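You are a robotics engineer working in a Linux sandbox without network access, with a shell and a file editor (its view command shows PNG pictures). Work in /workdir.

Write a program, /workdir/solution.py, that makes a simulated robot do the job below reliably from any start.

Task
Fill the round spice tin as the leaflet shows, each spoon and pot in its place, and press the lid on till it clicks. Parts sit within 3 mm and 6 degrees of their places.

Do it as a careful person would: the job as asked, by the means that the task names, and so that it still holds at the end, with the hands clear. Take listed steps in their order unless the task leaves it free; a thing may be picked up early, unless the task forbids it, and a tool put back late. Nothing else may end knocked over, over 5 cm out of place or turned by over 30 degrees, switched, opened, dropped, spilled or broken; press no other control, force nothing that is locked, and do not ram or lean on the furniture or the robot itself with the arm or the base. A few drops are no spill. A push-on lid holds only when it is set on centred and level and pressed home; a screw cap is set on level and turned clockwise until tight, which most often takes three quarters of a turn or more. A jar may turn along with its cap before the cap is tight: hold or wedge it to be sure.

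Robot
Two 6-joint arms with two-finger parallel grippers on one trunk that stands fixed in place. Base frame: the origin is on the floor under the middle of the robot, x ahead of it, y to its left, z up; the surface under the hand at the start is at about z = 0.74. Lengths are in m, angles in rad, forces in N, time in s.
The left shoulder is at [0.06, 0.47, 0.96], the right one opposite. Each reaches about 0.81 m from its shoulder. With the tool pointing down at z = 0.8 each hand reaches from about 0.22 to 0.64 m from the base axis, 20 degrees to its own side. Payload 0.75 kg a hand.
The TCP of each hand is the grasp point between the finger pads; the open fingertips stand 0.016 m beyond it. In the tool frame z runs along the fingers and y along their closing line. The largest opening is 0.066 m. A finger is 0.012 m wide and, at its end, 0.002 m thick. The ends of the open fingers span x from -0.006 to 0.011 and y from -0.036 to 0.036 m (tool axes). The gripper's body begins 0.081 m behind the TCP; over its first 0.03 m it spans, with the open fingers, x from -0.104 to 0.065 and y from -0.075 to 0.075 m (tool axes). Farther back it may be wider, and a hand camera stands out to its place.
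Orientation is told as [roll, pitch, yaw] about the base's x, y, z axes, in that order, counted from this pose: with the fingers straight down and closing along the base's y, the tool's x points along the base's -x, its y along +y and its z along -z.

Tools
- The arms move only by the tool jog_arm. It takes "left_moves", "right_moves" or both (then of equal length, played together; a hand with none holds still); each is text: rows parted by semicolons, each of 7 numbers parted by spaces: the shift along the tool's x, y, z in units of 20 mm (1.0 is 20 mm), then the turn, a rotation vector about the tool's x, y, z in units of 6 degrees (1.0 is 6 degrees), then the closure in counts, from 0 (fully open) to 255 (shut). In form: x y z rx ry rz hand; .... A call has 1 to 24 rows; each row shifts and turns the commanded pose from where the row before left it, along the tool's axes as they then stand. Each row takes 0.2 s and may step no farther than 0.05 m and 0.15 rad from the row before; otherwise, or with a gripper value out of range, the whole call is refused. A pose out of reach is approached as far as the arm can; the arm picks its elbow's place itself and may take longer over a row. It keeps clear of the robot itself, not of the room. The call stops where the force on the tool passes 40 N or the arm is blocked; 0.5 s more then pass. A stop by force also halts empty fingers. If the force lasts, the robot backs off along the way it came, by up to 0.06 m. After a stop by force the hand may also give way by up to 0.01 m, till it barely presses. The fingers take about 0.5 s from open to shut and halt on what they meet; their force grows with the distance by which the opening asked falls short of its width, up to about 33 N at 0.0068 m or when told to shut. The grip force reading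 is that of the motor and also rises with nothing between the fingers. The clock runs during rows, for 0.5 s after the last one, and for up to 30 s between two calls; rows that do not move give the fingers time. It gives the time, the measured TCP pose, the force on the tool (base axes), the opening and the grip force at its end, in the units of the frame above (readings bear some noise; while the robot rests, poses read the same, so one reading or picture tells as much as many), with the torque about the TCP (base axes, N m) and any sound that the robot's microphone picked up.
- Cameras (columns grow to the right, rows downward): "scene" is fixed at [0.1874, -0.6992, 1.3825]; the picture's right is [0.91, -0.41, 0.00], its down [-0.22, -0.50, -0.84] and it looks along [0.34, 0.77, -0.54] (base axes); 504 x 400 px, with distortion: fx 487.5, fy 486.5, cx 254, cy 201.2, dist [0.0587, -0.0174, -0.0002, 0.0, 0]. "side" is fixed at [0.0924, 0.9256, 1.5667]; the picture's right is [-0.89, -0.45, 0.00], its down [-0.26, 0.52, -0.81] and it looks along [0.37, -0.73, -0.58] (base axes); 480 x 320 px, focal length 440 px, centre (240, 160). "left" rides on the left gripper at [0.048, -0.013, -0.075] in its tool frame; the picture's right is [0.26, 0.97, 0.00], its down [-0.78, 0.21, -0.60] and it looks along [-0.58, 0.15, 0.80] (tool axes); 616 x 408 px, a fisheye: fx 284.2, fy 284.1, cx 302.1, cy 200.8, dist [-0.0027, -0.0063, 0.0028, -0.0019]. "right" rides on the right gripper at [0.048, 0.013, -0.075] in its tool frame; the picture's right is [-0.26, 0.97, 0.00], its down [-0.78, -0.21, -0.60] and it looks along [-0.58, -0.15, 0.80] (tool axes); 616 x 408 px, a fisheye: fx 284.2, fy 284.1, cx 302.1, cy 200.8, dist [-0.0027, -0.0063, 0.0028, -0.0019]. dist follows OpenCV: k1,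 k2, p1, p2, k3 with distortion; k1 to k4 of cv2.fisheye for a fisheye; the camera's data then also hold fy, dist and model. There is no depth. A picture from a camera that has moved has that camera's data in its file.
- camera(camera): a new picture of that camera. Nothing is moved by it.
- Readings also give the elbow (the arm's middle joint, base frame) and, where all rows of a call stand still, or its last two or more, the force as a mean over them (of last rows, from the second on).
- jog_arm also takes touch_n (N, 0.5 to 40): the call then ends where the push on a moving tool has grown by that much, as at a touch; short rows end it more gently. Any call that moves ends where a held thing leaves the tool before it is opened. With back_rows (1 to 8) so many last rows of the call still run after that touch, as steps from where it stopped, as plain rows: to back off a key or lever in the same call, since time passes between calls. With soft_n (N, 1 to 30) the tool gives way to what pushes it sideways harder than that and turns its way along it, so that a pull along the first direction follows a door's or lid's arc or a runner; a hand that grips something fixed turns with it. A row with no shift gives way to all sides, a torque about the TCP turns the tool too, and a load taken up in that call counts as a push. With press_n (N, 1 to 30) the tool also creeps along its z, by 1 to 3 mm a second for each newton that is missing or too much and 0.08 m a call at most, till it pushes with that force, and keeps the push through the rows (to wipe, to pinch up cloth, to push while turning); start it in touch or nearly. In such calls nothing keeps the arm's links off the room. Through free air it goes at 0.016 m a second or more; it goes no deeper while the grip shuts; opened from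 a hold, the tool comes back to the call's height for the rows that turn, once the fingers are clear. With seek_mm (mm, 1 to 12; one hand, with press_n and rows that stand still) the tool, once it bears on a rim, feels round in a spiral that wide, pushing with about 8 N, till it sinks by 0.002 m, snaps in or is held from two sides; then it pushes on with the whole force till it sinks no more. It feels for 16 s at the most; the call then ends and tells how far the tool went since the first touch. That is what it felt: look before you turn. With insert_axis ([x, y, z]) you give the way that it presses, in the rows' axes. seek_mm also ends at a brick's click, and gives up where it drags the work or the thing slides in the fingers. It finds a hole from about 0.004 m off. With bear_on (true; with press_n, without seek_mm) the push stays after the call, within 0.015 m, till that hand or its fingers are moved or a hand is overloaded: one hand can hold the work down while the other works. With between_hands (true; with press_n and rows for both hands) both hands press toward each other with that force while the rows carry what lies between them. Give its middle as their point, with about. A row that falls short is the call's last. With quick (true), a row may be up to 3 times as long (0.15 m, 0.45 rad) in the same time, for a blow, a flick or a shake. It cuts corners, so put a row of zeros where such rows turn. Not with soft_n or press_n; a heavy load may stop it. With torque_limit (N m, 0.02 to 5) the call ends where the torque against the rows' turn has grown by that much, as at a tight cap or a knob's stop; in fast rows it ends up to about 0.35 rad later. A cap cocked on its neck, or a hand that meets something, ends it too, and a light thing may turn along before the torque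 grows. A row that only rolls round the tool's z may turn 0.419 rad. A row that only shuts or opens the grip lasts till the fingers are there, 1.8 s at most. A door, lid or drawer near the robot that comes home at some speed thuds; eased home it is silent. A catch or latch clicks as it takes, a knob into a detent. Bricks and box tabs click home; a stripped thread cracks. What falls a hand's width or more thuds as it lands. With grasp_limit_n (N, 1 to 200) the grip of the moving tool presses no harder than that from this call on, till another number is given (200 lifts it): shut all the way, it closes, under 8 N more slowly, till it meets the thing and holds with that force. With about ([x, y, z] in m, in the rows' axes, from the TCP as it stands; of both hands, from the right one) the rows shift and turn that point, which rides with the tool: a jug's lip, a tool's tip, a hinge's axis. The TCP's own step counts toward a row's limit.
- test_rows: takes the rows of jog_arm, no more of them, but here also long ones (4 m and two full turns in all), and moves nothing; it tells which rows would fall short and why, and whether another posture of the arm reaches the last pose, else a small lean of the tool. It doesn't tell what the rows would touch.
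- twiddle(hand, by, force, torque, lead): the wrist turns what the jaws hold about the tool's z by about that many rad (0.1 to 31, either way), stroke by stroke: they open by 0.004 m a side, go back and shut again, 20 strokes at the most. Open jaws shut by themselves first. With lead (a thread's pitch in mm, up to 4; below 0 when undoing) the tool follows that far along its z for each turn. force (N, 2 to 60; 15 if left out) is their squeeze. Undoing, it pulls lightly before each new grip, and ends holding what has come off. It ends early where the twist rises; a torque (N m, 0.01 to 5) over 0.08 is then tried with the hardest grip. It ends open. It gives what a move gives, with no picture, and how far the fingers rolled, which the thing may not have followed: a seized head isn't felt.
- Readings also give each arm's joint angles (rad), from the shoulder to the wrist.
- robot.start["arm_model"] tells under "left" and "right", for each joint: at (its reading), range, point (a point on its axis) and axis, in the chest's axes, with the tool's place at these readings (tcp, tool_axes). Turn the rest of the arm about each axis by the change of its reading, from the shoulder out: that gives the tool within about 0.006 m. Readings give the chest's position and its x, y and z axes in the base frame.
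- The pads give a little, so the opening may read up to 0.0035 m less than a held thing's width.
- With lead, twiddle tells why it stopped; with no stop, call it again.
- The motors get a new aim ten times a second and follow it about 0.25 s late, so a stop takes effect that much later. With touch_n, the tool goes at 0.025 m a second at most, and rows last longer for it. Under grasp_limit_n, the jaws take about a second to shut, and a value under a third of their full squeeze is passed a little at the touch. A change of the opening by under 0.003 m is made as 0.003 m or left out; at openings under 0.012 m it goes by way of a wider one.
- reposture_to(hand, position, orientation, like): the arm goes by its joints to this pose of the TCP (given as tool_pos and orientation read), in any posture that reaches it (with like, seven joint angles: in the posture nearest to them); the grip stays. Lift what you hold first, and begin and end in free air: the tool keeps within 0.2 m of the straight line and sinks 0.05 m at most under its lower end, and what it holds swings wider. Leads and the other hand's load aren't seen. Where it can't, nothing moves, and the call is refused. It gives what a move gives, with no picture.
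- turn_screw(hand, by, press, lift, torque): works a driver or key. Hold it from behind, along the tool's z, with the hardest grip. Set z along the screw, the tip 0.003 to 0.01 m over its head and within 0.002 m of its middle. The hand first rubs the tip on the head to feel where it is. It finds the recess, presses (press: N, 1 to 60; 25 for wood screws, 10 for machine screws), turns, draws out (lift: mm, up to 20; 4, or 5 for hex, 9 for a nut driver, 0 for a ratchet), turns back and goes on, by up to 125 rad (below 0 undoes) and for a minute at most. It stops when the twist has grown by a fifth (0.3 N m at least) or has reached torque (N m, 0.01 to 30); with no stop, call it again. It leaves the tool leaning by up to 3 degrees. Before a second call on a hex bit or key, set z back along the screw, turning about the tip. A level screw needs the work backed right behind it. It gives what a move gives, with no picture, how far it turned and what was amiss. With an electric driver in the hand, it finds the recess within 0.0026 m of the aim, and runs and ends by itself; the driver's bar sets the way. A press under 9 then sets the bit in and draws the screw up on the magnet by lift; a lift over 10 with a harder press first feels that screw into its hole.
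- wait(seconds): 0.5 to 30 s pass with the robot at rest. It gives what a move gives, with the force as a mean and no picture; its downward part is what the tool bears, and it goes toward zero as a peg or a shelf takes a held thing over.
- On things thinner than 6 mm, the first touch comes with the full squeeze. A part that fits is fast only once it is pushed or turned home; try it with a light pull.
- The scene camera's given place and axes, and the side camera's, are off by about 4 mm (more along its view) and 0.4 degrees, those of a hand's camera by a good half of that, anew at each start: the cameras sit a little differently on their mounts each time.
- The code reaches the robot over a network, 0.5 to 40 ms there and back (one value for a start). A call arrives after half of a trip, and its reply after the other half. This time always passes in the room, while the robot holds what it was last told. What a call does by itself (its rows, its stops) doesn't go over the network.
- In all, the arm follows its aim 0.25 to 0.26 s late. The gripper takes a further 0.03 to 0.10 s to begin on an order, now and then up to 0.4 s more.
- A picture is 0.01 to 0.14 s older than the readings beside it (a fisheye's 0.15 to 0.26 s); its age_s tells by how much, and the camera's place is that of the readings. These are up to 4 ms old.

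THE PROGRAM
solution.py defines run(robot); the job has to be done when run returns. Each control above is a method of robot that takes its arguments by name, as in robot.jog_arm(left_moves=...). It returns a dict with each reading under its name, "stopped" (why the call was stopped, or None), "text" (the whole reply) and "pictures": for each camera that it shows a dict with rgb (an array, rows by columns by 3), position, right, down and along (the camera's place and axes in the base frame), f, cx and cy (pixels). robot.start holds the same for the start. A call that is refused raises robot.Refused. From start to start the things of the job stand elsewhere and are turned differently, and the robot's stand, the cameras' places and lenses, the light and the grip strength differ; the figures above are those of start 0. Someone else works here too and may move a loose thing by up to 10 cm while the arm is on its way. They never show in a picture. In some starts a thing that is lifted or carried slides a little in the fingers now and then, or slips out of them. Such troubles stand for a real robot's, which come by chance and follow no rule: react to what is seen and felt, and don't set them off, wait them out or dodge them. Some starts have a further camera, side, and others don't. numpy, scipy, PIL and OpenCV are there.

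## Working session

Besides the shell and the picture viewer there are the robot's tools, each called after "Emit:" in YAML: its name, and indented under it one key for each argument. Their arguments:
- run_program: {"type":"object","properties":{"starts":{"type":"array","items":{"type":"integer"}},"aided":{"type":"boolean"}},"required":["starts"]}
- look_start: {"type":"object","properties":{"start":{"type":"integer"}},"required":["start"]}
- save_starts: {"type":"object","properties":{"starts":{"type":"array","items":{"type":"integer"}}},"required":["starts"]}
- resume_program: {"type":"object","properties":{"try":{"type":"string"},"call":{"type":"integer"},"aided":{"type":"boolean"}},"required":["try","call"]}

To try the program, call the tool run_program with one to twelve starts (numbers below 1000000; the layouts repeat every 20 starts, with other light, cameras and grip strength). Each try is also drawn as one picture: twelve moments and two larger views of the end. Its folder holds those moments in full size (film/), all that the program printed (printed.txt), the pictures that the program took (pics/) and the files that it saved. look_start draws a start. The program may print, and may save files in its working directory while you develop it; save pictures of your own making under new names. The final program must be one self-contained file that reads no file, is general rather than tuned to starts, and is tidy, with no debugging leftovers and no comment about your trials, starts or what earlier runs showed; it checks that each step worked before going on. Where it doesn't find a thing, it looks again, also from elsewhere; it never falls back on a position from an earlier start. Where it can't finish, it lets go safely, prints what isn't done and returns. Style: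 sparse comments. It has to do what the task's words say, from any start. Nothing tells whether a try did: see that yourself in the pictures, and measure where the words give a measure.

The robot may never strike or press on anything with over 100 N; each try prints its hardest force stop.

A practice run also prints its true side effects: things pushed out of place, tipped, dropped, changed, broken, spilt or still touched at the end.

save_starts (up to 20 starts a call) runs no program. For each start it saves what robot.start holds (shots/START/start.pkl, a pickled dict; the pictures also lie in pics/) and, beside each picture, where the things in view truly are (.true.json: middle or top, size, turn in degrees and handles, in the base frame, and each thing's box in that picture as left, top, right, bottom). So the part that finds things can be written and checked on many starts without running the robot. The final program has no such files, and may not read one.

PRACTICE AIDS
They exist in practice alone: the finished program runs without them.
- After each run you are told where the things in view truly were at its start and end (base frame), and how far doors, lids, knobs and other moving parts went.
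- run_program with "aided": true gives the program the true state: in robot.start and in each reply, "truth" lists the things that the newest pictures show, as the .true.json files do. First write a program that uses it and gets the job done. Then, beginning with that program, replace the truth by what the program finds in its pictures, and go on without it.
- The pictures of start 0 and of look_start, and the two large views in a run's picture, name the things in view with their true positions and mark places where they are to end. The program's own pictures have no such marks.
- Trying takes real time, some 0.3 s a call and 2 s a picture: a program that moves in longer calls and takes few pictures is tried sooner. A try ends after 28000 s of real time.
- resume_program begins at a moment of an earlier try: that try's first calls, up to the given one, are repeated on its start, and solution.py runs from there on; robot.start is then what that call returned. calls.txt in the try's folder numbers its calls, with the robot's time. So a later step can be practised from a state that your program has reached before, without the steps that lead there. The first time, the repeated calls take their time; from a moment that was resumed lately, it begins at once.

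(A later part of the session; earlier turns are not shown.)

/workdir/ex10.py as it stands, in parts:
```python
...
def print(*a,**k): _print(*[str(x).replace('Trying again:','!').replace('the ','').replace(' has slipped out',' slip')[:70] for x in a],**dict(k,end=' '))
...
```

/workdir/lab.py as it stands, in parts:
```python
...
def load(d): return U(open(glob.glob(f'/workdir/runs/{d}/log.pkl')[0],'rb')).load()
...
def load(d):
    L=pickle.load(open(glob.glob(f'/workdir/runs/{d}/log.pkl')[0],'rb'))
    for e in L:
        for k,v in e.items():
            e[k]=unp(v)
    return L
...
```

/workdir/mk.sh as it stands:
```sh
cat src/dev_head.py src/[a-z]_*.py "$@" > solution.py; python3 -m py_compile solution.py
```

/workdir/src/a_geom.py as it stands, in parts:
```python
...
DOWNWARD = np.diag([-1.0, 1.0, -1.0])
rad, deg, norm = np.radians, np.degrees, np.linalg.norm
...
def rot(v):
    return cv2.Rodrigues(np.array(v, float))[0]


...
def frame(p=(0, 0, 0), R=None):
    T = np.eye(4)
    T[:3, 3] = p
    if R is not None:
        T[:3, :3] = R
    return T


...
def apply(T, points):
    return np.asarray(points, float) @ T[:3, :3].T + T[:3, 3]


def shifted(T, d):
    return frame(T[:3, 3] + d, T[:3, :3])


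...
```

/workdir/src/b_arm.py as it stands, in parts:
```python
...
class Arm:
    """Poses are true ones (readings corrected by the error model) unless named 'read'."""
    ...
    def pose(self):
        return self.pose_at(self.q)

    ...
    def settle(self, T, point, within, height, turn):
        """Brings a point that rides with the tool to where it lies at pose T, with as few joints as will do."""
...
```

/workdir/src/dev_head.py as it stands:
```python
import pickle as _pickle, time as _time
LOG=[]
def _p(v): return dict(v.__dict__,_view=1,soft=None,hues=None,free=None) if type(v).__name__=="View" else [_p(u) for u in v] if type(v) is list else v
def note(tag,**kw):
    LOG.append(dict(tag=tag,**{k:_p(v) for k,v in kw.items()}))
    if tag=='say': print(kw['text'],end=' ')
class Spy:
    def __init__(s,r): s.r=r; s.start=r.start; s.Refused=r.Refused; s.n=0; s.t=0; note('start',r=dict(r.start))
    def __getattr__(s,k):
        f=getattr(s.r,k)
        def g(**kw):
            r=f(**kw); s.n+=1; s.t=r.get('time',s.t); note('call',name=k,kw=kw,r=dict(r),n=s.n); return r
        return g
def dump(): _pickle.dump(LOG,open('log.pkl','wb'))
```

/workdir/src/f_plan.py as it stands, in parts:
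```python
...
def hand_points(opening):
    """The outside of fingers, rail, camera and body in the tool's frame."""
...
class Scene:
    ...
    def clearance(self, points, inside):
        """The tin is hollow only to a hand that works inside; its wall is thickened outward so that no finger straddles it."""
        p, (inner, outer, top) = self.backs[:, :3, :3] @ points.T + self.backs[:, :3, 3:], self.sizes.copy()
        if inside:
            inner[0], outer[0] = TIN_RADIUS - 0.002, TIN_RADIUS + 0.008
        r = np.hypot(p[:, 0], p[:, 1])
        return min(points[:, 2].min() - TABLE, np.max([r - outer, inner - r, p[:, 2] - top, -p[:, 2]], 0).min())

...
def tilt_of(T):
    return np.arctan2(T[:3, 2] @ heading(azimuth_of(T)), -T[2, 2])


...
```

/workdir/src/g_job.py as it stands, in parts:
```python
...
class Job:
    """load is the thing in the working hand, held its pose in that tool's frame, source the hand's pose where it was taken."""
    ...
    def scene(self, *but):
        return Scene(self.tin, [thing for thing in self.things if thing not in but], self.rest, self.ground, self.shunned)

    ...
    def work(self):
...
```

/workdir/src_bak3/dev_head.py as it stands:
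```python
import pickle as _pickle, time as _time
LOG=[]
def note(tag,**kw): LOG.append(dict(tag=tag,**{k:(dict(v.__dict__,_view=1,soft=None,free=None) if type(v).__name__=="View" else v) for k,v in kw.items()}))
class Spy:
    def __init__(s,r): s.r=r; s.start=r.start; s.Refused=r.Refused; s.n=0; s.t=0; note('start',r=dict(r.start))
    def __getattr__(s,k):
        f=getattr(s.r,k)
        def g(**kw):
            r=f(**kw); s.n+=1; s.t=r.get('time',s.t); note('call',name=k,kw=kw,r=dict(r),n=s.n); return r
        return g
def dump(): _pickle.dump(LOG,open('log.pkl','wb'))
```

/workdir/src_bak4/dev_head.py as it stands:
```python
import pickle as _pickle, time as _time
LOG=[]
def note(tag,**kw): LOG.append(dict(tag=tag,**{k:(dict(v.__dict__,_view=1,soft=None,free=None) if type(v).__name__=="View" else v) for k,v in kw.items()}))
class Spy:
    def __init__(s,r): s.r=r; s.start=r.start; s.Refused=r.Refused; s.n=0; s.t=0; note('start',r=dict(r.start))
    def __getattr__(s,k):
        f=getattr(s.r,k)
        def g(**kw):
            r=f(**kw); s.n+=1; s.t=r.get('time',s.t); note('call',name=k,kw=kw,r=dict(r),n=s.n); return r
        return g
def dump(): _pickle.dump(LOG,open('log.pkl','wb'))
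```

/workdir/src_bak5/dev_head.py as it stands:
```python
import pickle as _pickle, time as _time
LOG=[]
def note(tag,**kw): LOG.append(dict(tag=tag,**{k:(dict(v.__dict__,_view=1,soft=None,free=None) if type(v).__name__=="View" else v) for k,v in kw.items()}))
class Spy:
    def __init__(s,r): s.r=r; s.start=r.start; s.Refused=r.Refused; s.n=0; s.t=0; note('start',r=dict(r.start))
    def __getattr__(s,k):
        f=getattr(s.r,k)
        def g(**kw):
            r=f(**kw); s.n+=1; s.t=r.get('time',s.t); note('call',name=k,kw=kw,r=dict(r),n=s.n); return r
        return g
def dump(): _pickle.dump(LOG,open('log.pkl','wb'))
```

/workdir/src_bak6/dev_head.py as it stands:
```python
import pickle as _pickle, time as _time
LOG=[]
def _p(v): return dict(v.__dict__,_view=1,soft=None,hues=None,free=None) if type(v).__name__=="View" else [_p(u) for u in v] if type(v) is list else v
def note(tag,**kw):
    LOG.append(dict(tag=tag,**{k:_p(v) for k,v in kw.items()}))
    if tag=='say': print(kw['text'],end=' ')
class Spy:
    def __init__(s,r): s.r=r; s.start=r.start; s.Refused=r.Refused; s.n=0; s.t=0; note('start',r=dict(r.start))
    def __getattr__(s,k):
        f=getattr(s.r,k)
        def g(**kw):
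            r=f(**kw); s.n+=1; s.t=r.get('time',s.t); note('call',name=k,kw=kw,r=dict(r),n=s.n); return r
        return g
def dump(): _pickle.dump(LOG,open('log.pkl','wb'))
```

```bash
cd /workdir && sed -n '50,134p;184,240p' v/t.txt | cut -c1-170
```

```text
284 # 197 PLAN spoon left merit -8.8 tilt 48 az -21 -> -123 tilt 48
290 # 202 fit spoon 0.82/37 n16 [658.7  73.5 747.7] yaw -96 lean 0.9 d [-0.9  1.1 -0.3] | err [ 0.2  4.3 -0.3] yaw -97 tilt 0
296 # 207 fit spoon 0.85/53 n16 [657.7  72.8 747.3] yaw -100 lean 0.6 d [-1.  -0.7 -0.4] | err [-0.6  3.7 -0.7] yaw -97 tilt 0
299 # 209 gripped 0.0149
300 # 209 MSG turn 250 merit -5.0 az -127
316 # 221 fit spoon 0.56/49 n10 [ 304.3 -103.7  779.1] yaw 152 lean 0.7 d [-0.7 -1.2 -0.4] | err [4.5 1.6 0.1] yaw 157 tilt 2
327 # 229 fit spoon 0.57/25 n5 [ 306.5 -100.4  751.5] yaw 152 lean 3.4 d [ 2.6  6.3 -0.5] | err [ 4.2  2.3 -0.5] yaw 157 tilt 3
328 # 229 down [-0.1  0.7  9.1] lean 3.4
348 # 245 fit spoon 0.58/90 n8 [306.3 -98.9 743.3] yaw 159 lean 0.8 d [-0.3  0.4  1.1] | err [ 3.7  1.8 -0.7] yaw 158 tilt 0
349 # 245 SITS spoon [0.  0.3 1.1] [  -0.2    1.2 -103.1]
351 # 245 PLAN square right merit -0.7 tilt 0 az 27 -> 27 tilt 0
356 # 248 fit spoon 0.64/29 n8 [306.4 -99.  744. ] yaw 158 lean 0.6 d [0.1 0.1 0.1] | err [3.7 2.1 0. ] yaw 158 tilt 0
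357 # 248 SITS spoon [0.3 0.1 0.1] [  -0.6   -0.  -104.3]
364 # 253 fit spoon 0.71/34 n8 [306.5 -97.7 744.1] yaw 157 lean 1.4 d [0.1 1.3 0. ] | err [3.9 2.7 0.1] yaw 158 tilt 0
365 # 253 SITS spoon [0.5 0.8 0. ] [   0.2    1.5 -104.4]
367 # 254 gripped 0.007
368 # 254 MSG miss [-1.   0.1]
387 # 269 fit spoon 0.61/94 n8 [307.4 -99.5 743.4] yaw -171 lean 1.4 d [ 0.7 -0.2  1.1] | err [ 3.7  1.8 -0.6] yaw -169 tilt 0
388 # 269 SITS spoon [0.2 0.2 1.1] [  0.3  -1.2 -73.1]
390 # 269 PLAN square right merit -1.1 tilt 0 az 57 -> 57 tilt 0
395 # 272 fit spoon 0.70/31 n8 [306.6 -98.9 743. ] yaw -170 lean 0.6 d [-0.   0.2  0. ] | err [ 3.6  2.4 -1. ] yaw -169 tilt 0
396 # 272 SITS spoon [0.  0.5 0. ] [ -0.4  -0.3 -72. ]
402 # 276 fit spoon 0.64/32 n8 [306.3 -99.2 744.3] yaw -169 lean 0.5 d [ 0. -0. -0.] | err [3.3 2.1 0.3] yaw -169 tilt 0
403 # 276 SITS spoon [-0.1  0.2 -0. ] [ -0.6  -0.6 -71.3]
408 # 280 gripped 0.0
409 # 280 MSG the spoon was not gripped
417 # 285 tin 0.38/127 [443.6 -86.  739.4] yaw -98 lean 0.2 | err [63.7 26.  -0.6] yaw -98 tilt 0
418 # 285 tin 0.45/128 [392.8 -46.2 739.4] yaw -98 lean 0.2 | err [12.8 65.8 -0.6] yaw -98 tilt 0
419 # 285 tin 0.45/131 [333.  -70.4 739.7] yaw -98 lean 0.2 | err [-47.   41.6  -0.3] yaw -98 tilt 0
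454 # 317 fit lid 0.69/150 n1 [ 635.3 -111.7  740.6] yaw 0 lean 0.2 d [ 2.9 -1.3  0.6] | err [3.3 1.1 0.6] yaw 88 tilt 0
455 # 317 fit lid 0.69/148 n1 [ 635.4 -110.7  740.8] yaw -0 lean 0.6 d [ 3.  -0.3  0.8] | err [3.3 2.  0.8] yaw 88 tilt 0
456 # 317 fit lid 0.60/127 n1 [ 634.8 -112.   740.5] yaw -0 lean 0.0 d [ 2.4 -1.6  0.5] | err [2.8 1.  0.5] yaw 88 tilt 0
457 # 317 fit lid 0.19/38 n1 [585.2 300.4 740.9] yaw 2 lean 1.2 d [0.8 2.8 0.9] | err [-47.  412.8   0.9] yaw 88 tilt 0
458 # 317 fit lid 0.10/16 n1 [586.5 302.  740.2] yaw 1 lean 0.6 d [2.1 4.4 0.2] | err [-45.5 414.7   0.2] yaw 88 tilt 0
459 # 317 fit lid 0.24/65 n1 [588.9 299.2 740.8] yaw -4 lean 3.1 d [4.5 1.6 0.8] | err [-44.7 411.4   0.8] yaw 88 tilt 0
461 # 317 PLAN square left merit -4.5 tilt 28 az -121 -> -121 tilt 28
467 # 321 fit spoon 0.58/31 n8 [ 306.5 -100.6  744. ] yaw -131 lean 5.0 d [-0.1 -0.5  0.3] | err [ 3.6  0.7 -0.1] yaw -132 tilt 7
468 # 321 SITS spoon [-0.1 -2.5  0.2] [  4.4   1.6 -33.1]
474 # 325 fit spoon 0.60/35 n8 [ 306.6 -100.2  744.4] yaw -131 lean 6.0 d [ 0.1 -0.8  0.6] | err [3.  0.6 0.3] yaw -132 tilt 7
475 # 325 SITS spoon [-0.5 -3.6  0.5] [  6.3   0.3 -32.3]
479 # 328 gripped 0.0072
480 # 328 MSG miss [0.1 7. ]
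488 # 336 jog_arm left 567.2 stopped in row 2 (left hand): the held thing left the tool; the commanded pose is now the measured one [ 304.3 -100.9  814.7] [-3.   4.1 -0.3
489 # 336 MSG the left arm was stopped: stopped in row 2 (left hand): the held thing left the tool; the commanded pose is now the measured one
499 # 343 tin 0.42/140 [444.  -86.7 739.8] yaw -98 lean 0.1 | err [64.  26.2 -0.2] yaw -98 tilt 0
500 # 343 tin 0.46/134 [333.2 -71.8 739.6] yaw -98 lean 0.2 | err [-46.9  41.3  -0.4] yaw -98 tilt 0
501 # 343 tin 0.45/129 [392.7 -47.3 740.1] yaw -97 lean 0.1 | err [12.8 65.7  0.1] yaw -98 tilt 0
535 # 375 fit spoon 0.42/18 n16 [318.4  70.  748. ] yaw 178 lean 0.6 d [ 1.6 -2.   0. ] | err [ 14.7 174.8   4. ] yaw -124 tilt 6
536 # 375 fit spoon 0.36/22 n16 [321.4  90.4 748. ] yaw -61 lean 0.7 d [-0.2  0.4  0. ] | err [ 17.3 195.    4. ] yaw -124 tilt 6
537 # 375 fit spoon 0.41/24 n16 [325.6  85.3 748. ] yaw 19 lean 0.5 d [-5.6 -1.1  0. ] | err [ 21.5 190.5   4. ] yaw -124 tilt 6
539 # 375 fit lid 0.78/152 n1 [ 635.5 -111.9  740.7] yaw 0 lean 0.2 d [1.9 0.9 0.7] | err [3.5 1.  0.7] yaw 88 tilt 0
540 # 375 fit lid 0.69/174 n1 [ 634.9 -111.9  740.3] yaw -0 lean 0.2 d [1.3 0.9 0.3] | err [2.9 1.  0.3] yaw 88 tilt 0
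541 # 375 fit lid 0.58/153 n1 [ 634.9 -109.3  739.1] yaw -0 lean 0.3 d [ 1.3  3.5 -0.9] | err [ 2.7  3.7 -0.9] yaw 88 tilt 0
542 # 375 fit lid 0.11/30 n1 [585.1 311.9 740.1] yaw 0 lean 0.3 d [-0.5 -1.3  0.1] | err [-46.8 424.8   0.1] yaw 88 tilt 0
543 # 375 fit lid 0.15/33 n1 [583.7 329.6 740.8] yaw -3 lean 2.9 d [-1.9 16.4  0.8] | err [-49.4 441.4   0.8] yaw 88 tilt 0
544 # 375 fit lid 0.18/49 n1 [589.6 301.1 740.2] yaw 1 lean 3.2 d [  4.  -12.1   0.2] | err [-44.  413.2   0.1] yaw 88 tilt 0
545 # 375 fit lid 0.14/33 n1 [553.2 301.7 739.8] yaw 1 lean 0.4 d [-1.2  0.5 -0.2] | err [-78.9 414.9  -0.2] yaw 88 tilt 0
546 # 375 fit lid 0.15/32 n1 [552.8 301.9 740.1] yaw -1 lean 0.4 d [-1.6  0.7  0.1] | err [-79.  414.9   0. ] yaw 88 tilt 0
547 # 375 fit lid 0.13/35 n1 [570.2 299.  741.1] yaw 10 lean 3.2 d [15.8 -2.2  1.1] | err [-63.4 411.2   1.1] yaw 88 tilt 0
548 # 375 SEARCH spoon 0.61 [305.8 -93.6 743.2] yaw -142 lean 13.9 | err [ 2.4  4.  -1.7] yaw -124 tilt 6
550 # 375 PLAN square right merit -2.9 tilt 0 az 82 -> 82 tilt 0
557 # 380 fit spoon 0.56/22 n8 [ 306.5 -101.1  741.8] yaw -146 lean 5.2 d [-0.2 -0.4 -0.1] | err [ 2.8  1.1 -2.3] yaw -124 tilt 6
558 # 380 SITS spoon [ 0.3 -2.8 -0.3] [  5.   3. -48.]
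564 # 384 fit spoon 0.64/27 n8 [ 306.4 -101.5  743.8] yaw -125 lean 4.7 d [ 0.2 -0.5 -0.2] | err [ 3.3  1.2 -0.3] yaw -124 tilt 6
565 # 384 SITS spoon [ 0.9 -2.4 -0.3] [  3.6   2.6 -27.1]
569 # 387 gripped 0.0
570 # 387 MSG the spoon was not gripped
578 # 392 tin 0.41/136 [443.7 -86.5 738.9] yaw -98 lean 0.1 | err [63.7 26.4 -1.1] yaw -98 tilt 0
579 # 392 tin 0.48/138 [332.8 -71.7 739.3] yaw -98 lean 0.1 | err [-47.2  41.3  -0.7] yaw -98 tilt 0
580 # 392 tin 0.50/137 [ 324.2 -135.6  739.1] yaw -98 lean 0.2 | err [-55.8 -22.6  -0.9] yaw -98 tilt 0
615 # 424 fit lid 0.78/151 n1 [ 635.6 -112.   740.2] yaw 0 lean 0.2 d [ 2.  -0.4  0.2] | err [3.5 0.9 0.2] yaw 88 tilt 0
616 # 424 fit lid 0.68/162 n1 [ 635.7 -110.8  740.4] yaw -0 lean 0.4 d [2.1 0.8 0.4] | err [3.6 1.9 0.4] yaw 88 tilt 0
617 # 424 fit lid 0.63/143 n1 [ 635.6 -112.   741. ] yaw -0 lean 0.1 d [ 2.  -0.4  1. ] | err [3.6 1.  1. ] yaw 88 tilt 0
618 # 424 fit lid 0.17/37 n1 [586.5 300.9 740.9] yaw 5 lean 1.3 d [-2.7  2.1  0.9] | err [-45.7 413.3   0.9] yaw 88 tilt 0
619 # 424 fit lid 0.19/51 n1 [589.  295.6 740.9] yaw -5 lean 3.2 d [-0.2 -3.2  0.9] | err [-44.6 407.8   0.8] yaw 88 tilt 0
620 # 424 fit lid 0.23/60 n1 [599.2 296.7 740.4] yaw -2 lean 1.7 d [10.  -2.1  0.4] | err [-32.5 408.8   0.4] yaw 88 tilt 0
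622 # 424 PLAN square right merit -3.5 tilt 0 az -98 -> -98 tilt 0
630 # 430 fit spoon 0.64/27 n8 [ 306.1 -100.2  743.6] yaw -102 lean 0.0 d [-0.2  0.  -0. ] | err [ 3.1  1.8 -0.4] yaw -102 tilt 0
631 # 430 SITS spoon [-0.1  0.  -0. ] [ 0.1  0.2 -4.7]
638 # 435 fit spoon 0.57/28 n8 [306.4 -99.9 744.7] yaw -102 lean 0.1 d [ 0.1 -0.   0.1] | err [3.4 2.1 0.7] yaw -102 tilt 0
639 # 435 SITS spoon [0.  0.1 0.1] [-0.2 -0.2 -4.2]
641 # 436 gripped 0.0074
642 # 436 MSG miss [ 0. -0.]
659 # 449 fit spoon 0.68/92 n8 [ 306.3 -100.6  744.2] yaw -98 lean 3.2 d [-0.1 -0.   1.4] | err [3.5 1.5 0.1] yaw -99 tilt 4
660 # 449 SITS spoon [-1.5  0.2  1.4] [-0.4 -3.2 -0.6]
894 # 611 PLAN coriander pot left merit -4.7 tilt 36 az 30 -> -97 tilt 36
895 # 611 PLAN relay left merit -4.7 tilt 32 az 40 -> -60 tilt 32
902 # 617 fit coriander pot 0.73/82 n8 [485.8 127.8 738.6] yaw -0 lean 0.5 d [-1.4 -0.6 -1.4] | err [ 0.7  2.6 -1.4] yaw 90 tilt 0
909 # 623 fit coriander pot 0.68/77 n8 [485.6 127.6 738.5] yaw -0 lean 0.4 d [-1.7 -1.7 -0.2] | err [ 0.5  2.4 -1.5] yaw 90 tilt 0
912 # 625 gripped 0.0488
922 # 633 PLAN coriander pot right merit -4.0 tilt 28 az 47 -> 153 tilt 28
929 # 639 fit coriander pot 0.07/8 n8 [490.8  31.4 740. ] yaw -83 lean 0.1 d [ 0.8 -1.  -0. ] | err [-74.2   1.4  -0. ] yaw -10 tilt 0
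930 # 639 MSG the coriander pot is not where it was
938 # 644 tin 0.32/54 [ 376.3 -175.   740.6] yaw -98 lean 0.2 | err [ -4.7 -63.    0.6] yaw -97 tilt 0
939 # 644 tin 0.22/39 [444.2 -85.7 740.3] yaw -97 lean 0.2 | err [63.1 26.3  0.3] yaw -97 tilt 0
940 # 644 tin 0.27/38 [ 325.7 -137.6  742.8] yaw -97 lean 0.4 | err [-55.5 -25.6   2.8] yaw -97 tilt 0
975 # 676 fit lid 0.65/144 n1 [ 635.4 -112.   740.9] yaw 0 lean 0.2 d [1.8 0.8 0.9] | err [3.3 0.9 0.9] yaw 88 tilt 0
976 # 676 fit lid 0.67/141 n1 [ 635.4 -110.9  740.6] yaw 0 lean 0.7 d [1.8 1.9 0.6] | err [3.3 1.8 0.6] yaw 88 tilt 0
977 # 676 fit lid 0.66/142 n1 [ 634.9 -111.9  740.3] yaw 0 lean 0.1 d [1.3 0.9 0.3] | err [2.8 1.1 0.3] yaw 88 tilt 0
978 # 676 fit lid 0.14/29 n1 [384.5 295.6 740. ] yaw -3 lean 1.4 d [ 5.3  2.8 -0. ] | err [-247.8  409.3   -0. ] yaw 88 tilt 0
979 # 676 fit lid 0.11/20 n1 [382.3 293.9 739.6] yaw -10 lean 2.2 d [ 3.1  1.1 -0.4] | err [-248.6  407.5   -0.5] yaw 88 tilt 0
980 # 676 fit lid 0.21/19 n1 [380.9 298.9 740.1] yaw -0 lean 0.2 d [1.7 6.1 0.1] | err [-251.2  411.8    0.1] yaw 88 tilt 0
981 # 676 fit lid 0.15/30 n1 [586.3 301.2 740.4] yaw -2 lean 1.2 d [ 7.9 -0.   0.4] | err [-46.2 413.8   0.4] yaw 88 tilt 0
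982 # 676 fit lid 0.20/56 n1 [588.3 298.5 740.8] yaw 1 lean 2.7 d [ 9.9 -2.7  0.8] | err [-45.1 410.8   0.8] yaw 88 tilt 0
983 # 676 fit lid 0.13/19 n1 [583.9 304.  740.2] yaw 1 lean 0.8 d [5.5 2.8 0.2] | err [-48.4 416.7   0.2] yaw 88 tilt 0
984 # 676 SEARCH coriander pot 0.63 [571.1  32.9 738.8] yaw 0 lean 2.3 | err [ 5.1  3.  -1.2] yaw -10 tilt 0
986 # 676 PLAN coriander pot left merit -4.2 tilt 48 az -17 -> -117 tilt 48
990 # 679 fit coriander pot 0.64/62 n8 [567.3  34.  738.3] yaw 82 lean 0.4 d [ 1.7  2.4 -1.7] | err [ 2.2  3.8 -1.7] yaw -10 tilt 0
995 # 683 fit coriander pot 0.51/58 n8 [566.8  33.5 738.5] yaw 83 lean 0.3 d [-2.   2.   0.2] | err [ 1.9  3.4 -1.5] yaw -10 tilt 0
998 # 685 gripped 0.0484
999 # 685 MSG turn 80 merit -3.5 az -118
1006 # 690 fit coriander pot 0.54/61 n45 [366.1 -56.4 819.7] yaw -17 lean 9.0 d [-0.4 -1.1  0.6] | err [ 4.2  0.9 -0.6] yaw -111 tilt 10
1012 # 694 fit coriander pot 0.54/62 n45 [ 327.8 -137.3  775.9] yaw -18 lean 1.7 d [-3.3 -6.8 -1.1] | err [ 4.2  1.2 -2.1] yaw -111 tilt 0
1023 # 704 tin 0.42/11 [ 384.5 -110.3  740.3] yaw -97 lean 0.5 | err [3.6 1.5 0.3] yaw -97 tilt 0
1024 # 704 fit coriander pot 0.58/66 n45 [ 324.5 -143.1  755.1] yaw -17 lean 3.2 d [-1.2 -1.2  0.7] | err [ 3.5  1.1 -1. ] yaw -110 tilt 3
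1025 # 704 down [ 0.3 -7.9 12.4] lean 3.2
1030 # 707 fit coriander pot 0.58/66 n45 [ 322.3 -138.2  767.7] yaw -17 lean 2.9 d [ 0.  -0.1  0.1] | err [ 3.5  0.4 -1.3] yaw -110 tilt 3
1043 # 719 tin 0.32/8 [ 384.4 -110.6  740.2] yaw -97 lean 0.6 | err [3.4 1.2 0.2] yaw -97 tilt 0
1044 # 719 fit coriander pot 0.54/62 n45 [ 326.2 -141.7  755.1] yaw -17 lean 4.4 d [ 0. -0. -0.] | err [ 3.6  0.9 -0.9] yaw -110 tilt 4
1045 # 719 down [ 1.8 -5.6 12.8] lean 4.3
1049 # 722 tin 0.47/8 [ 384.8 -110.8  740.2] yaw -98 lean 0.4 | err [3.8 1.1 0.2] yaw -97 tilt 0
1050 # 722 fit coriander pot 0.53/60 n45 [ 327.  -140.5  773.5] yaw -17 lean 3.9 d [-1.1 -2.3  0.1] | err [ 4.3  0.8 -0.6] yaw -110 tilt 3
1065 # 736 tin 0.46/12 [ 385.1 -111.8  740. ] yaw -98 lean 0.4 | err [ 4.   0.2 -0. ] yaw -97 tilt 0
1066 # 736 fit coriander pot 0.55/63 n45 [ 326.8 -137.4  754.5] yaw -18 lean 1.4 d [-1.4 -2.6 -0.3] | err [ 3.5  0.7 -0.5] yaw -112 tilt 2
1067 # 736 down [ 1.  -1.5 12.4] lean 1.4
1072 # 739 fit coriander pot 0.62/71 n45 [ 324.8 -134.1  767.7] yaw -18 lean 2.1 d [-0.5 -0.4  0.1] | err [ 3.8  0.6 -1.3] yaw -112 tilt 2
1083 # 749 tin 0.35/9 [ 385.  -111.9  740. ] yaw -98 lean 0.1 | err [ 3.9  0.2 -0. ] yaw -97 tilt 0
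1084 # 749 fit coriander pot 0.60/84 n45 [ 325.1 -140.9  754.7] yaw -18 lean 3.7 d [ 4.5  8.2 -0.7] | err [ 3.7  0.7 -1.4] yaw -111 tilt 3
1085 # 749 down [ 0.3 -5.2 12.3] lean 3.6
1090 # 752 fit coriander pot 0.54/62 n45 [ 324.5 -138.8  771. ] yaw -18 lean 3.8 d [-1.5 -2.3  0.1] | err [ 4.2  1.6 -1.1] yaw -111 tilt 4
1098 # 758 fit coriander pot 0.61/69 n45 [ 329.2 -137.3  757.1] yaw -17 lean 1.3 d [ 1.6  2.7 -0.3] | err [ 3.7  1.1 -0.9] yaw -110 tilt 1
1099 # 758 down [ 3.3 -0.4 14.8] lean 1.3
1104 # 761 fit coriander pot 0.59/67 n45 [ 327.7 -132.7  770. ] yaw -17 lean 1.4 d [-3.5 -7.3 -0.9] | err [ 4.2  1.7 -2. ] yaw -110 tilt 2
1118 # 774 tin 0.44/12 [ 384.7 -111.1  740.1] yaw -97 lean 0.6 | err [3.7 1.7 0.1] yaw -97 tilt 0
1119 # 774 fit coriander pot 0.59/82 n45 [ 324.3 -143.6  754.5] yaw -17 lean 4.7 d [3.2 7.  0.1] | err [ 3.6  0.2 -0.6] yaw -110 tilt 4
1120 # 774 down [ 0.2 -8.  12.2] lean 4.7
1122 # 775 MSG the coriander pot did not go in
1129 # 780 tin 0.24/5 [ 514.2 -177.7  739.3] yaw -105 lean 0.1 | err [133.2 -64.7  -0.7] yaw -97 tilt 0
1130 # 780 tin 0.14/14 [ 501.2 -358.3  739.8] yaw -88 lean 0.1 | err [ 120.2 -245.3   -0.2] yaw -97 tilt 0
1131 # 780 tin 0.00/0 [422.4   0.4 740.2] yaw -85 lean 0.2 | err [ 41.5 113.5   0.2] yaw -97 tilt 0
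1132 # 780 tin 0.29/18 [451.8 113.5 739.5] yaw -67 lean 0.4 | err [ 70.7 226.6  -0.5] yaw -97 tilt 0
1138 # 783 tin 0.11/9 [ 579.6 -333.3  739.7] yaw -115 lean 0.2 | err [ 198.7 -220.3   -0.3] yaw -97 tilt 0
```

```bash
cd /workdir && cat an76.py && python3 an76.py 029_start57 686 740 && python3 lv.py 029_start57 p 1012 1024 1044 1066 1084 1098
```

```text
from lab import *
np.set_printoptions(precision=0)
L=load(sys.argv[1]); a,b=int(sys.argv[2]),int(sys.argv[3])
for e in L:
    if e['tag']=='call' and a<=e['n']<=b and e['name']=='jog_arm':
        h='left' if 'left_moves' in e['kw'] else 'right'; r=e['r']; rows=e['kw'][h+'_moves'].split(';'); t=r['text']
        print(e['n'],h[0],len(rows),'cl',rows[-1].split()[-1],'p',1e3*np.array(r[h+'_tool_pos']),'F',np.array(r[h+'_force']),'q',deg(np.delete(r[h+'_joint angles'],2)),'op %.1f'%(1e3*r[h+'_opening']),t[max(t.find('out of reach')-60,0):t.find('out of reach')+120] if 'out of reach' in t else '')
686 l 7 cl 255 p [556.  14. 822.] F [ 6. -6. -7.] q [ 49.  53.  65. -52.  28.  70.] op 48.4 
687 l 24 cl 255 p [406. -52. 867.] F [-8.  9.  1.] q [ 49.  44.  67.  35.  45. -62.] op 48.4 
688 l 8 cl 255 p [355. -67. 864.] F [-8. 12. -1.] q [ 52.  50.  55.  34.  64. -76.] op 48.4 
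691 l 8 cl 255 p [ 318. -138.  864.] F [-9. 14. -0.] q [ 57.  59.  41.  41.  63. -74.] op 48.4 
692 l 6 cl 255 p [ 317. -142.  820.] F [-2.  5.  1.] q [ 57.  63.  41.  43.  60. -77.] op 48.4 
695 l 2 cl 255 p [ 317. -143.  820.] F [-2.  2.  1.] q [ 57.  64.  41.  46.  59. -78.] op 48.4 
696 l 2 cl 255 p [ 314. -138.  815.] F [ 1. -2.  1.] q [ 57.  64.  41.  45.  61. -79.] op 48.4 
697 l 2 cl 255 p [ 314. -139.  815.] F [-6.  9.  2.] q [ 57.  64.  41.  45.  61. -78.] op 48.4 
698 l 2 cl 255 p [ 314. -140.  817.] F [-4.  6.  1.] q [ 57.  64.  41.  46.  60. -79.] op 48.4 
699 l 2 cl 255 p [ 316. -141.  816.] F [ 3. -6.  1.] q [ 56.  64.  41.  46.  59. -79.] op 48.4 
700 l 6 cl 255 p [ 316. -141.  803.] F [-2.  4.  1.] q [ 56.  65.  41.  46.  59. -79.] op 48.4 
701 l 2 cl 255 p [ 315. -140.  804.] F [-2.  0.  1.] q [ 56.  65.  41.  47.  59. -80.] op 48.4 
702 l 8 cl 255 p [ 315. -144.  798.] F [ 5. -6.  7.] q [ 56.  66.  41.  48.  58. -81.] op 48.4 
705 l 7 cl 255 p [ 314. -141.  810.] F [ 6. -9. -6.] q [ 56.  65.  42.  47.  59. -78.] op 48.4 
708 l 2 cl 255 p [ 316. -139.  814.] F [  7. -10.  -4.] q [ 56.  64.  42.  45.  60. -78.] op 48.4 
709 l 2 cl 255 p [ 317. -140.  817.] F [ 1. -1. -3.] q [ 56.  64.  42.  45.  59. -78.] op 48.4 
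710 l 2 cl 255 p [ 317. -140.  815.] F [ 4. -4. -4.] q [ 57.  64.  42.  44.  59. -78.] op 48.4 
711 l 6 cl 255 p [ 316. -139.  801.] F [-7. 11.  3.] q [ 57.  65.  42.  44.  58. -78.] op 48.4 
712 l 2 cl 255 p [ 317. -141.  801.] F [-9. 14.  2.] q [ 57.  65.  41.  44.  58. -78.] op 48.4 
713 l 2 cl 255 p [ 313. -137.  799.] F [-8. 10.  1.] q [ 57.  65.  42.  46.  59. -79.] op 48.4 
714 l 2 cl 255 p [ 318. -140.  803.] F [-1.  1.  0.] q [ 56.  65.  42.  47.  59. -80.] op 48.4 
715 l 2 cl 255 p [ 317. -137.  802.] F [-7. 11.  0.] q [ 56.  65.  42.  47.  59. -81.] op 48.4 
716 l 2 cl 255 p [ 317. -139.  803.] F [-7.  9.  1.] q [ 56.  65.  42.  48.  59. -81.] op 48.4 
717 l 8 cl 255 p [ 317. -142.  798.] F [-6.  9.  8.] q [ 56.  66.  42.  50.  58. -81.] op 48.4 
720 l 7 cl 255 p [ 318. -142.  816.] F [ 4. -8. -5.] q [ 56.  64.  41.  48.  59. -79.] op 48.4 
723 l 2 cl 255 p [ 320. -141.  822.] F [-0.  2. -5.] q [ 57.  64.  39.  43.  61. -76.] op 48.4 
724 l 2 cl 255 p [ 318. -140.  824.] F [ 3. -4. -3.] q [ 57.  64.  38.  41.  62. -75.] op 48.4 
725 l 2 cl 255 p [ 316. -141.  817.] F [1. 1. 2.] q [ 57.  65.  38.  41.  62. -74.] op 48.4 
726 l 2 cl 255 p [ 316. -140.  816.] F [ 1. -4.  0.] q [ 57.  65.  38.  42.  62. -75.] op 48.4 
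727 l 2 cl 255 p [ 317. -137.  813.] F [-8. 12.  1.] q [ 57.  65.  38.  41.  62. -75.] op 48.4 
728 l 2 cl 255 p [ 319. -140.  813.] F [ 4. -6.  2.] q [ 57.  65.  38.  42.  61. -75.] op 48.4 
729 l 6 cl 255 p [ 319. -140.  805.] F [ 3. -2.  1.] q [ 57.  66.  38.  42.  61. -76.] op 48.4 
730 l 2 cl 255 p [ 316. -138.  801.] F [ 2. -3. -0.] q [ 57.  66.  39.  42.  61. -76.] op 48.4 
731 l 2 cl 255 p [ 316. -139.  802.] F [-5.  8.  1.] q [ 57.  66.  39.  43.  61. -76.] op 48.4 
732 l 2 cl 255 p [ 317. -138.  804.] F [-5.  6.  1.] q [ 56.  66.  38.  43.  62. -77.] op 48.4 
733 l 2 cl 255 p [ 318. -138.  804.] F [-10.  13.   2.] q [ 56.  66.  38.  44.  62. -77.] op 48.4 
734 l 8 cl 255 p [ 317. -141.  798.] F [-6. 11.  9.] q [ 56.  68.  37.  45.  61. -78.] op 48.4 
737 l 7 cl 255 p [ 317. -138.  811.] F [  8. -11.  -6.] q [ 56.  66.  38.  44.  62. -76.] op 48.4 
740 l 2 cl 255 p [ 317. -147.  823.] F [-1.  3. -4.] q [ 57.  66.  36.  42.  62. -74.] op 48.4 
```

View /workdir/v/a.png

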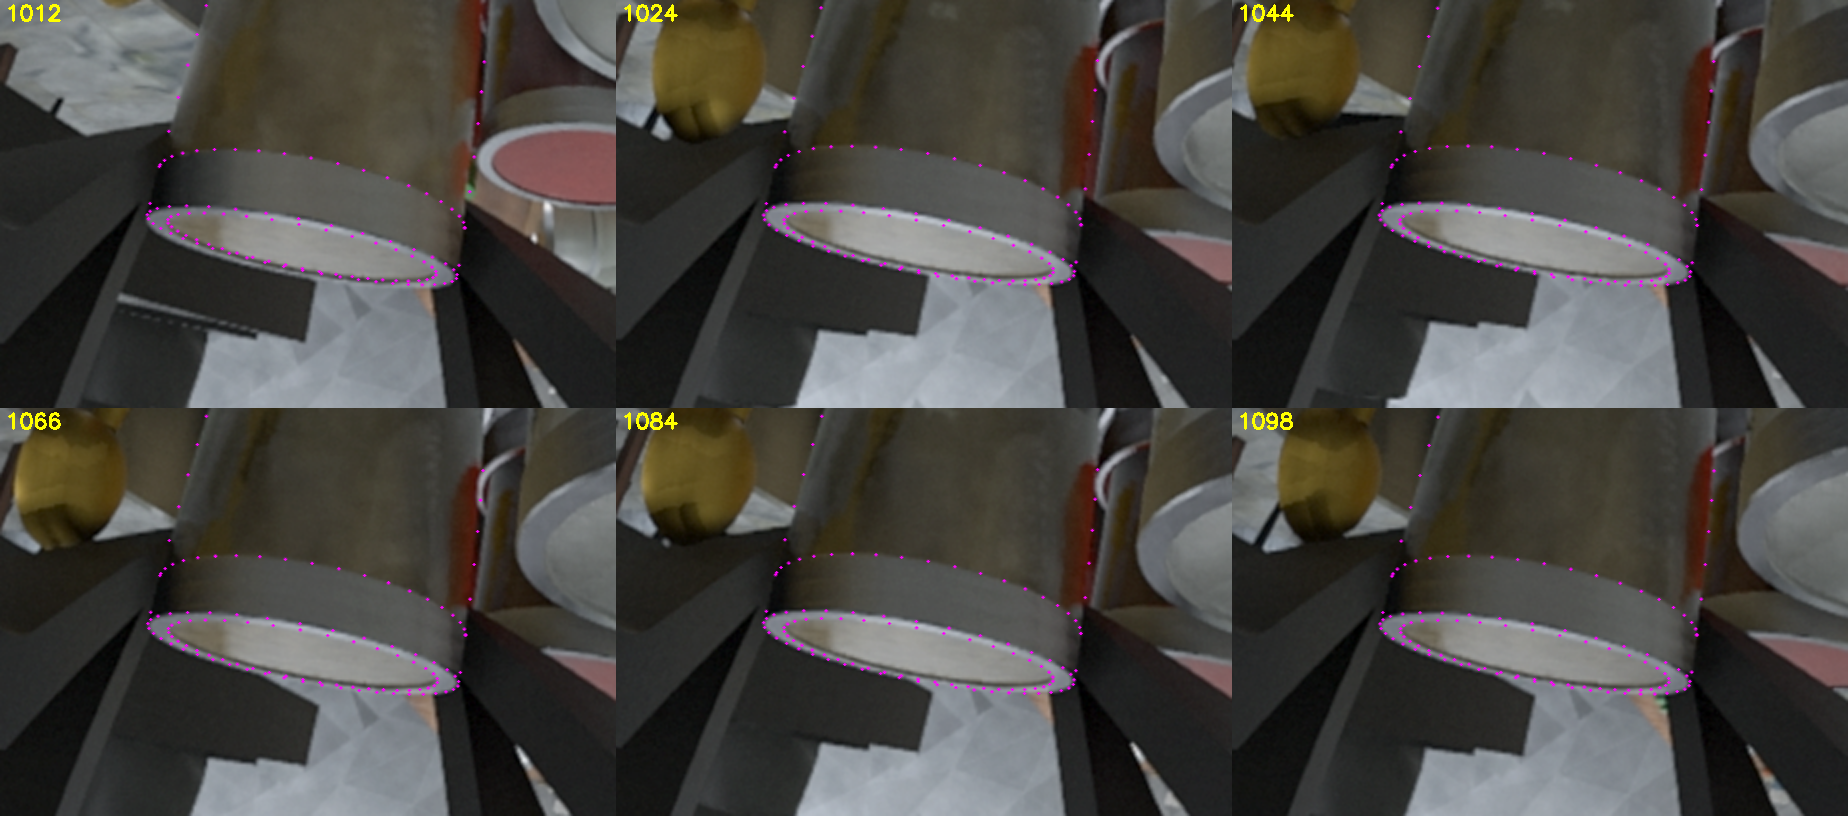

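```bash
cd /workdir && cat > an78.py <<'E'
# insertion attempts against arm pose
from lab import *
np.set_printoptions(precision=1)
rows=[]
for d in sorted(sum((glob.glob('runs/%s*'%a) for a in sys.argv[1:]),[])):
    if not os.path.exists(d+'/log.pkl'): continue
    L=pickle.load(open(d+'/log.pkl','rb')); first=True; ns=0
    for e in L:
        if e['tag']=='call' and e['name']=='jog_arm':
            h='left' if 'left_moves' in e['kw'] else 'right'; r=e['r']
        if e['tag']=='msg' and e['text'].startswith('turn'): first=True; m=float(e['text'].split()[3])
        if e['tag']=='down' and first:
            first=False; o=r[h+'_orientation']; R=rot([0,0,o[2]])@rot([0,o[1],0])@rot([o[0],0,0])@DOWNWARD; T=frame(R=R)
            q=deg(np.delete(r[h+'_joint angles'],2)); ok=e['miss'][2]<{'spoon':.013,'lid':.006}.get(e['name'],.0056)
            rows.append((e['name'][-3:],ok,deg(tilt_of(T)),q[2],q[3],m,e['miss'][0]*1e3,e['miss'][1]*1e3,e['miss'][2]*1e3,h[0],d[5:]))
    del L
pickle.dump(rows,open('v/ins.pkl','wb'))
P=[r for r in rows if r[0]=='pot']
for lo,hi in((-10,15),(15,25),(25,33),(33,41),(41,70)):
    Q=[r for r in P if lo<=r[2]<hi]; print('tilt',lo,hi,len(Q),sum(not r[1] for r in Q))
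for lo,hi in((0,45),(45,55),(55,70),(70,90),(90,200)):
    Q=[r for r in P if lo<=r[3]<hi]; print('elbow',lo,hi,len(Q),sum(not r[1] for r in Q))
for r in rows:
    if not r[1]: print(r[0],'tilt %d elbow %d roll %d merit %.1f miss %.1f %.1f %.1f'%r[2:9],*r[9:])
E
python3 an78.py 024 025 027 029
```

```text
tilt -10 15 34 1
tilt 15 25 28 4
tilt 25 33 36 0
tilt 33 41 56 8
tilt 41 70 23 8
elbow 0 45 4 4
elbow 45 55 11 5
elbow 55 70 66 10
elbow 70 90 39 0
elbow 90 200 57 2
pot tilt 40 elbow 55 roll 17 merit -0.4 miss 1.9 4.5 10.5 l 024_start20
oon tilt 40 elbow 61 roll 44 merit -3.2 miss 2.1 0.6 18.0 l 024_start24
pot tilt 38 elbow 60 roll 42 merit -0.7 miss -1.7 2.8 7.9 l 024_start24
lid tilt 45 elbow 73 roll -44 merit -0.1 miss 0.1 1.5 6.7 r 024_start24
oon tilt 48 elbow 51 roll 41 merit -5.0 miss -0.4 -0.4 13.1 l 024_start26
oon tilt 41 elbow 52 roll -45 merit -3.9 miss 1.1 4.8 13.6 l 024_start26
pot tilt 40 elbow 58 roll 19 merit -0.4 miss 3.3 1.8 9.8 l 024_start26
pot tilt 20 elbow 54 roll 9 merit -2.6 miss 1.5 -1.3 11.4 l 024_start26
oon tilt 60 elbow 76 roll 91 merit -3.9 miss 1.5 0.2 17.5 l 024_start29
pot tilt 39 elbow 57 roll 17 merit -0.3 miss 1.0 0.9 7.3 l 024_start30
pot tilt 40 elbow 57 roll 16 merit -0.3 miss 1.8 1.0 10.1 l 025_start22
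pot tilt 18 elbow 52 roll 0 merit -3.1 miss 1.6 -0.9 9.2 l 025_start25
oon tilt 59 elbow 42 roll 66 merit -3.5 miss 0.3 1.0 13.2 l 025_start27
pot tilt 37 elbow 55 roll 22 merit -0.4 miss -0.1 2.0 8.7 l 025_start27
pot tilt 1 elbow 94 roll 0 merit -2.5 miss -2.0 -2.4 10.0 r 025_start27
pot tilt 41 elbow 54 roll 22 merit -0.3 miss -0.6 1.0 6.7 l 025_start34
pot tilt 22 elbow 55 roll 9 merit -2.9 miss 0.6 0.1 9.4 l 025_start36
pot tilt 33 elbow 95 roll -38 merit -0.3 miss -1.6 -0.4 6.4 r 025_start38
pot tilt 21 elbow 57 roll 12 merit -2.3 miss 2.4 -2.0 9.9 l 025_start38
pot tilt 40 elbow 64 roll 43 merit -0.6 miss 1.0 2.5 9.3 l 025_start39
pot tilt 41 elbow 57 roll 28 merit -0.2 miss -0.4 0.7 8.7 l 027_start50
oon tilt 50 elbow 64 roll 60 merit -3.0 miss -2.1 0.0 16.2 l 027_start54
pot tilt 45 elbow 40 roll 48 merit -3.5 miss 0.3 -7.9 12.4 l 029_start57
pot tilt 45 elbow 41 roll 47 merit -3.6 miss 1.9 -3.5 11.8 l 029_start57
pot tilt 46 elbow 50 roll 50 merit -5.1 miss 0.4 1.4 11.6 l 029_start57
pot tilt 46 elbow 46 roll 49 merit -4.0 miss 5.3 0.8 12.0 l 029_start57
pot tilt 46 elbow 37 roll 48 merit -4.7 miss 5.5 0.3 16.4 l 029_start57
pot tilt 42 elbow 33 roll 41 merit -4.7 miss 3.2 -0.5 13.8 l 029_start57
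```

```bash
cd /workdir && cat > replay.py <<'E'


class Replay:
    """returns the logged replies for the first N calls, then hands over to the robot"""
    def __init__(s,r,run,N):
        L=_pickle.load(open('/workdir/runs/%s/log.pkl'%run,'rb')); s.r,s.Refused,s.start=r,r.Refused,L[0]['r']
        s.calls=[e for e in L if e['tag']=='call'][:N][::-1]
    def __getattr__(s,k):
        def g(**kw):
            if not s.calls: return getattr(s.r,k)(**kw)
            e=s.calls.pop()
            assert e['name']==k and e['kw'].keys()==kw.keys(),(e['n'],e['name'],k)
            if not s.calls: LOG[:]=[x for x in LOG[:-40] if x['tag'] in('start','calib')]+LOG[-40:]; HOOK()
            return e['r']
        return g
def HOOK(): pass
E
cat replay.py > ex11.py; cat >> ex11.py <<'E'
class Done(BaseException): pass
_slide=Arm.slide
def slide2(arm,rise,point,speed=.04,learn=True):
    np.set_printoptions(precision=1,suppress=True)
    j=J[0]; goal=(j.tin@j.load.place)[:3,3]
    def show(t): T=arm.pose@j.held; print(t,1e3*(T[:3,3]-goal),'lean',deg(T[:2,2]),'F',arm.reply['left_force'],'clr %.1f'%(1e3*j.scene(j.load).clearance(apply(arm.pose,hand_points(arm.opening)),True)),deg(arm.q))
    print('trims',1e3*arm.trims,'way',arm.way); show('begin')
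    for k in range(8):
        _slide(arm,-.002,point,speed,False); show(k)
    arm.robot.camera(camera='scene')
    raise Done
def HOOK(): Arm.slide=slide2
J=[]
def run(robot):
    j=Job(Spy(Replay(robot,'029_start57',701))); J.append(j)
    try: j.work()
    except Done: pass
    finally: dump()
E
sh mk.sh ex11.py
```

```text
(no output)
```

Emit:
resume_program:
  try: "029_start57"
  call: 701
  aided: true

```text
start 57: the program ran to its end; ended at 1278 s after 9 calls; force stops 0; side effects: sx coriander is still touched; sx spoon1 is still touched; picture: runs/030_start57/film.png
truly, at the start (base frame, m): spice tin middle [0.38, -0.112, 0.762], turned -98.0 degrees; salt pot middle [0.412, 0.151, 0.767], turned 93.0 degrees; chilli pot middle [0.489, 0.045, 0.767], turned 92.0 degrees; turmeric pot middle [0.32, 0.128, 0.767], turned 115.0 degrees; cardamom pot middle [0.316, 0.05, 0.767], turned 88.0 degrees; cumin pot middle [0.557, 0.13, 0.767], turned 105.0 degrees; pepper pot middle [0.393, 0.051, 0.767], turned 90.0 degrees; coriander pot middle [0.485, 0.125, 0.767], turned 90.0 degrees; spice spoon middle [0.667, 0.107, 0.779], turned -99.0 degrees; spice spoon middle [0.657, 0.038, 0.779], turned -99.0 degrees; spice tin lid middle [0.632, -0.113, 0.772], turned 88.0 degrees; mister pump middle [0.409, 0.215, 0.817], turned -90.0 degrees; mister cap middle [0.33, 0.225, 0.765], turned 90.0 degrees; mister collar middle [0.41, 0.28, 0.76], turned 90.0 degrees; spray button middle [0.33, 0.288, 0.756], turned -90.0 degrees; mister bottle middle [0.39, 0.362, 0.81], turned -90.0 degrees
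truly, at the end (base frame, m): spice tin middle [0.381, -0.113, 0.762], turned -97.0 degrees; salt pot middle [0.381, -0.112, 0.771], turned -46.0 degrees; chilli pot middle [0.373, -0.176, 0.771], turned 2.0 degrees; turmeric pot middle [0.432, -0.151, 0.771], turned -41.0 degrees; cardamom pot middle [0.439, -0.087, 0.771], turned -27.0 degrees; cumin pot middle [0.557, 0.13, 0.767], turned 105.0 degrees; pepper pot middle [0.393, 0.051, 0.767], turned 90.0 degrees; coriander pot middle [0.32, -0.141, 0.782], turned -109.0 degrees; spice spoon middle [0.334, -0.175, 0.775], turned -96.0 degrees; spice spoon middle [0.304, -0.104, 0.775], turned -98.0 degrees; spice tin lid middle [0.632, -0.113, 0.772], turned 88.0 degrees; cone lid middle [0.317, -0.33, 0.75], turned 90.0 degrees; kulfi cone middle [0.426, -0.319, 0.764], turned -90.0 degrees; cone rest middle [0.425, -0.355, 0.746], turned -90.0 degrees; cone lid middle [0.317, -0.404, 0.75], turned 90.0 degrees; kulfi cone middle [0.426, -0.391, 0.764], turned -90.0 degrees
sp- sp+ sp- sp- Trying again: the spoon was not gripped
Trying again: the left arm was stopped: stopped in row 2 (left hand): the held thing left the tool; the commanded pose is now the measured one
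Trying again: the spoon was not gripped
sp+ sa+ ca+ tu+ ch- ch+ co- Trying again: the coriander pot is not where it was
trims [[ 2.7  8.4  7.1  5.3 -0.1 -3.3]
 [ 3.5 12.  12.  -2.1 -6.4 -6.4]] way [-1.  1.  1.  1.  1. -1.]
begin [-0.5 -0.1 17.1] lean [ 0.6 -0.1] F [-1.5, 0.0, 1.1] clr 3.6 [ 56.5  65.2  41.6  46.7  58.9 -79.9]
0 [-0.8 -0.4 13.4] lean [ 0.7 -0. ] F [1.1, -0.5, 0.9] clr 0.9 [ 56.5  65.5  41.7  47.1  58.5 -80.3]
1 [-0.7 -0.8 11.6] lean [0.8 0.1] F [-4.0, 6.9, 2.8] clr 1.0 [ 56.5  65.7  41.8  47.4  58.3 -80.5]
2 [-0.9 -1.7 11.2] lean [1.  0.2] F [-3.4, 5.5, 3.4] clr 1.2 [ 56.5  66.   41.3  47.5  58.4 -80.2]
3 [-1.6 -2.8 11.4] lean [1.4 0.4] F [-7.9, 11.0, 5.9] clr 2.0 [ 56.5  66.2  41.1  48.   58.4 -80.2]
4 [-1.9 -3.  11.3] lean [1.6 0.4] F [-5.0, 7.6, 6.6] clr 2.2 [ 56.5  66.3  41.   48.   58.4 -79.9]
5 [-1.9 -3.  11.2] lean [1.6 0.3] F [-5.0, 8.0, 5.3] clr 2.3 [ 56.5  66.2  41.3  48.1  58.2 -79.9]
6 [-2.2 -3.6 10.8] lean [2.6 0.7] F [1.2, 1.6, 6.9] clr 2.2 [ 56.4  66.2  41.6  49.1  58.  -79.8]
7 [-2.2 -3.8 11. ] lean [2.7 0.7] F [-6.0, 10.8, 6.3] clr 2.3 [ 56.4  66.3  41.5  49.1  58.  -79.7]
```

```bash
cd /workdir && cat replay.py > ex11.py; cat >> ex11.py <<'E'
class Done(BaseException): pass
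_slide=Arm.slide; _print=print
def print(*a,**k):
    if GO: _print(*a,**k)
GO=[]
def slide2(arm,rise,point,speed=.04,learn=True):
    np.set_printoptions(precision=1,suppress=True); GO.append(1); Arm.slide=_slide
    j=J[0]; goal=(j.tin@j.load.place)[:3,3]; print('bend',arm.bend)
    def off(): return 1e3*((arm.pose@j.held)[:3,3]-goal)
    for dx,dy in [(1,1),(0,2),(2,0),(-1.5,1),(1.5,-1),(0,0),(2,2),(0,1),(1,0),(-1,-1)]:
        T=shifted(arm.pose,(np.array([dx,dy,16.5])-off())/1e3)
        try: arm.settle(T,point,within=.0004,height=.003,turn=rad(5))
        except Trouble: pass
        at=off(); 
        for k in range(7):
            if off()[2]>12.3: at=off()
            _slide(arm,-.002,point,speed,False)
            if off()[2]<8: break
        print(at[:2],'IN' if off()[2]<8.5 else 'no',off()[2].round(),end='; ')
        _slide(arm,(18-off()[2])/1e3,point,speed,False)
    raise Done
def HOOK(): Arm.slide=slide2
J=[]
def run(robot):
    j=Job(Spy(Replay(robot,'029_start57',701))); J.append(j)
    try: j.work()
    except Done: pass
    finally: dump()
E
sh mk.sh ex11.py
```

```text
(no output)
```

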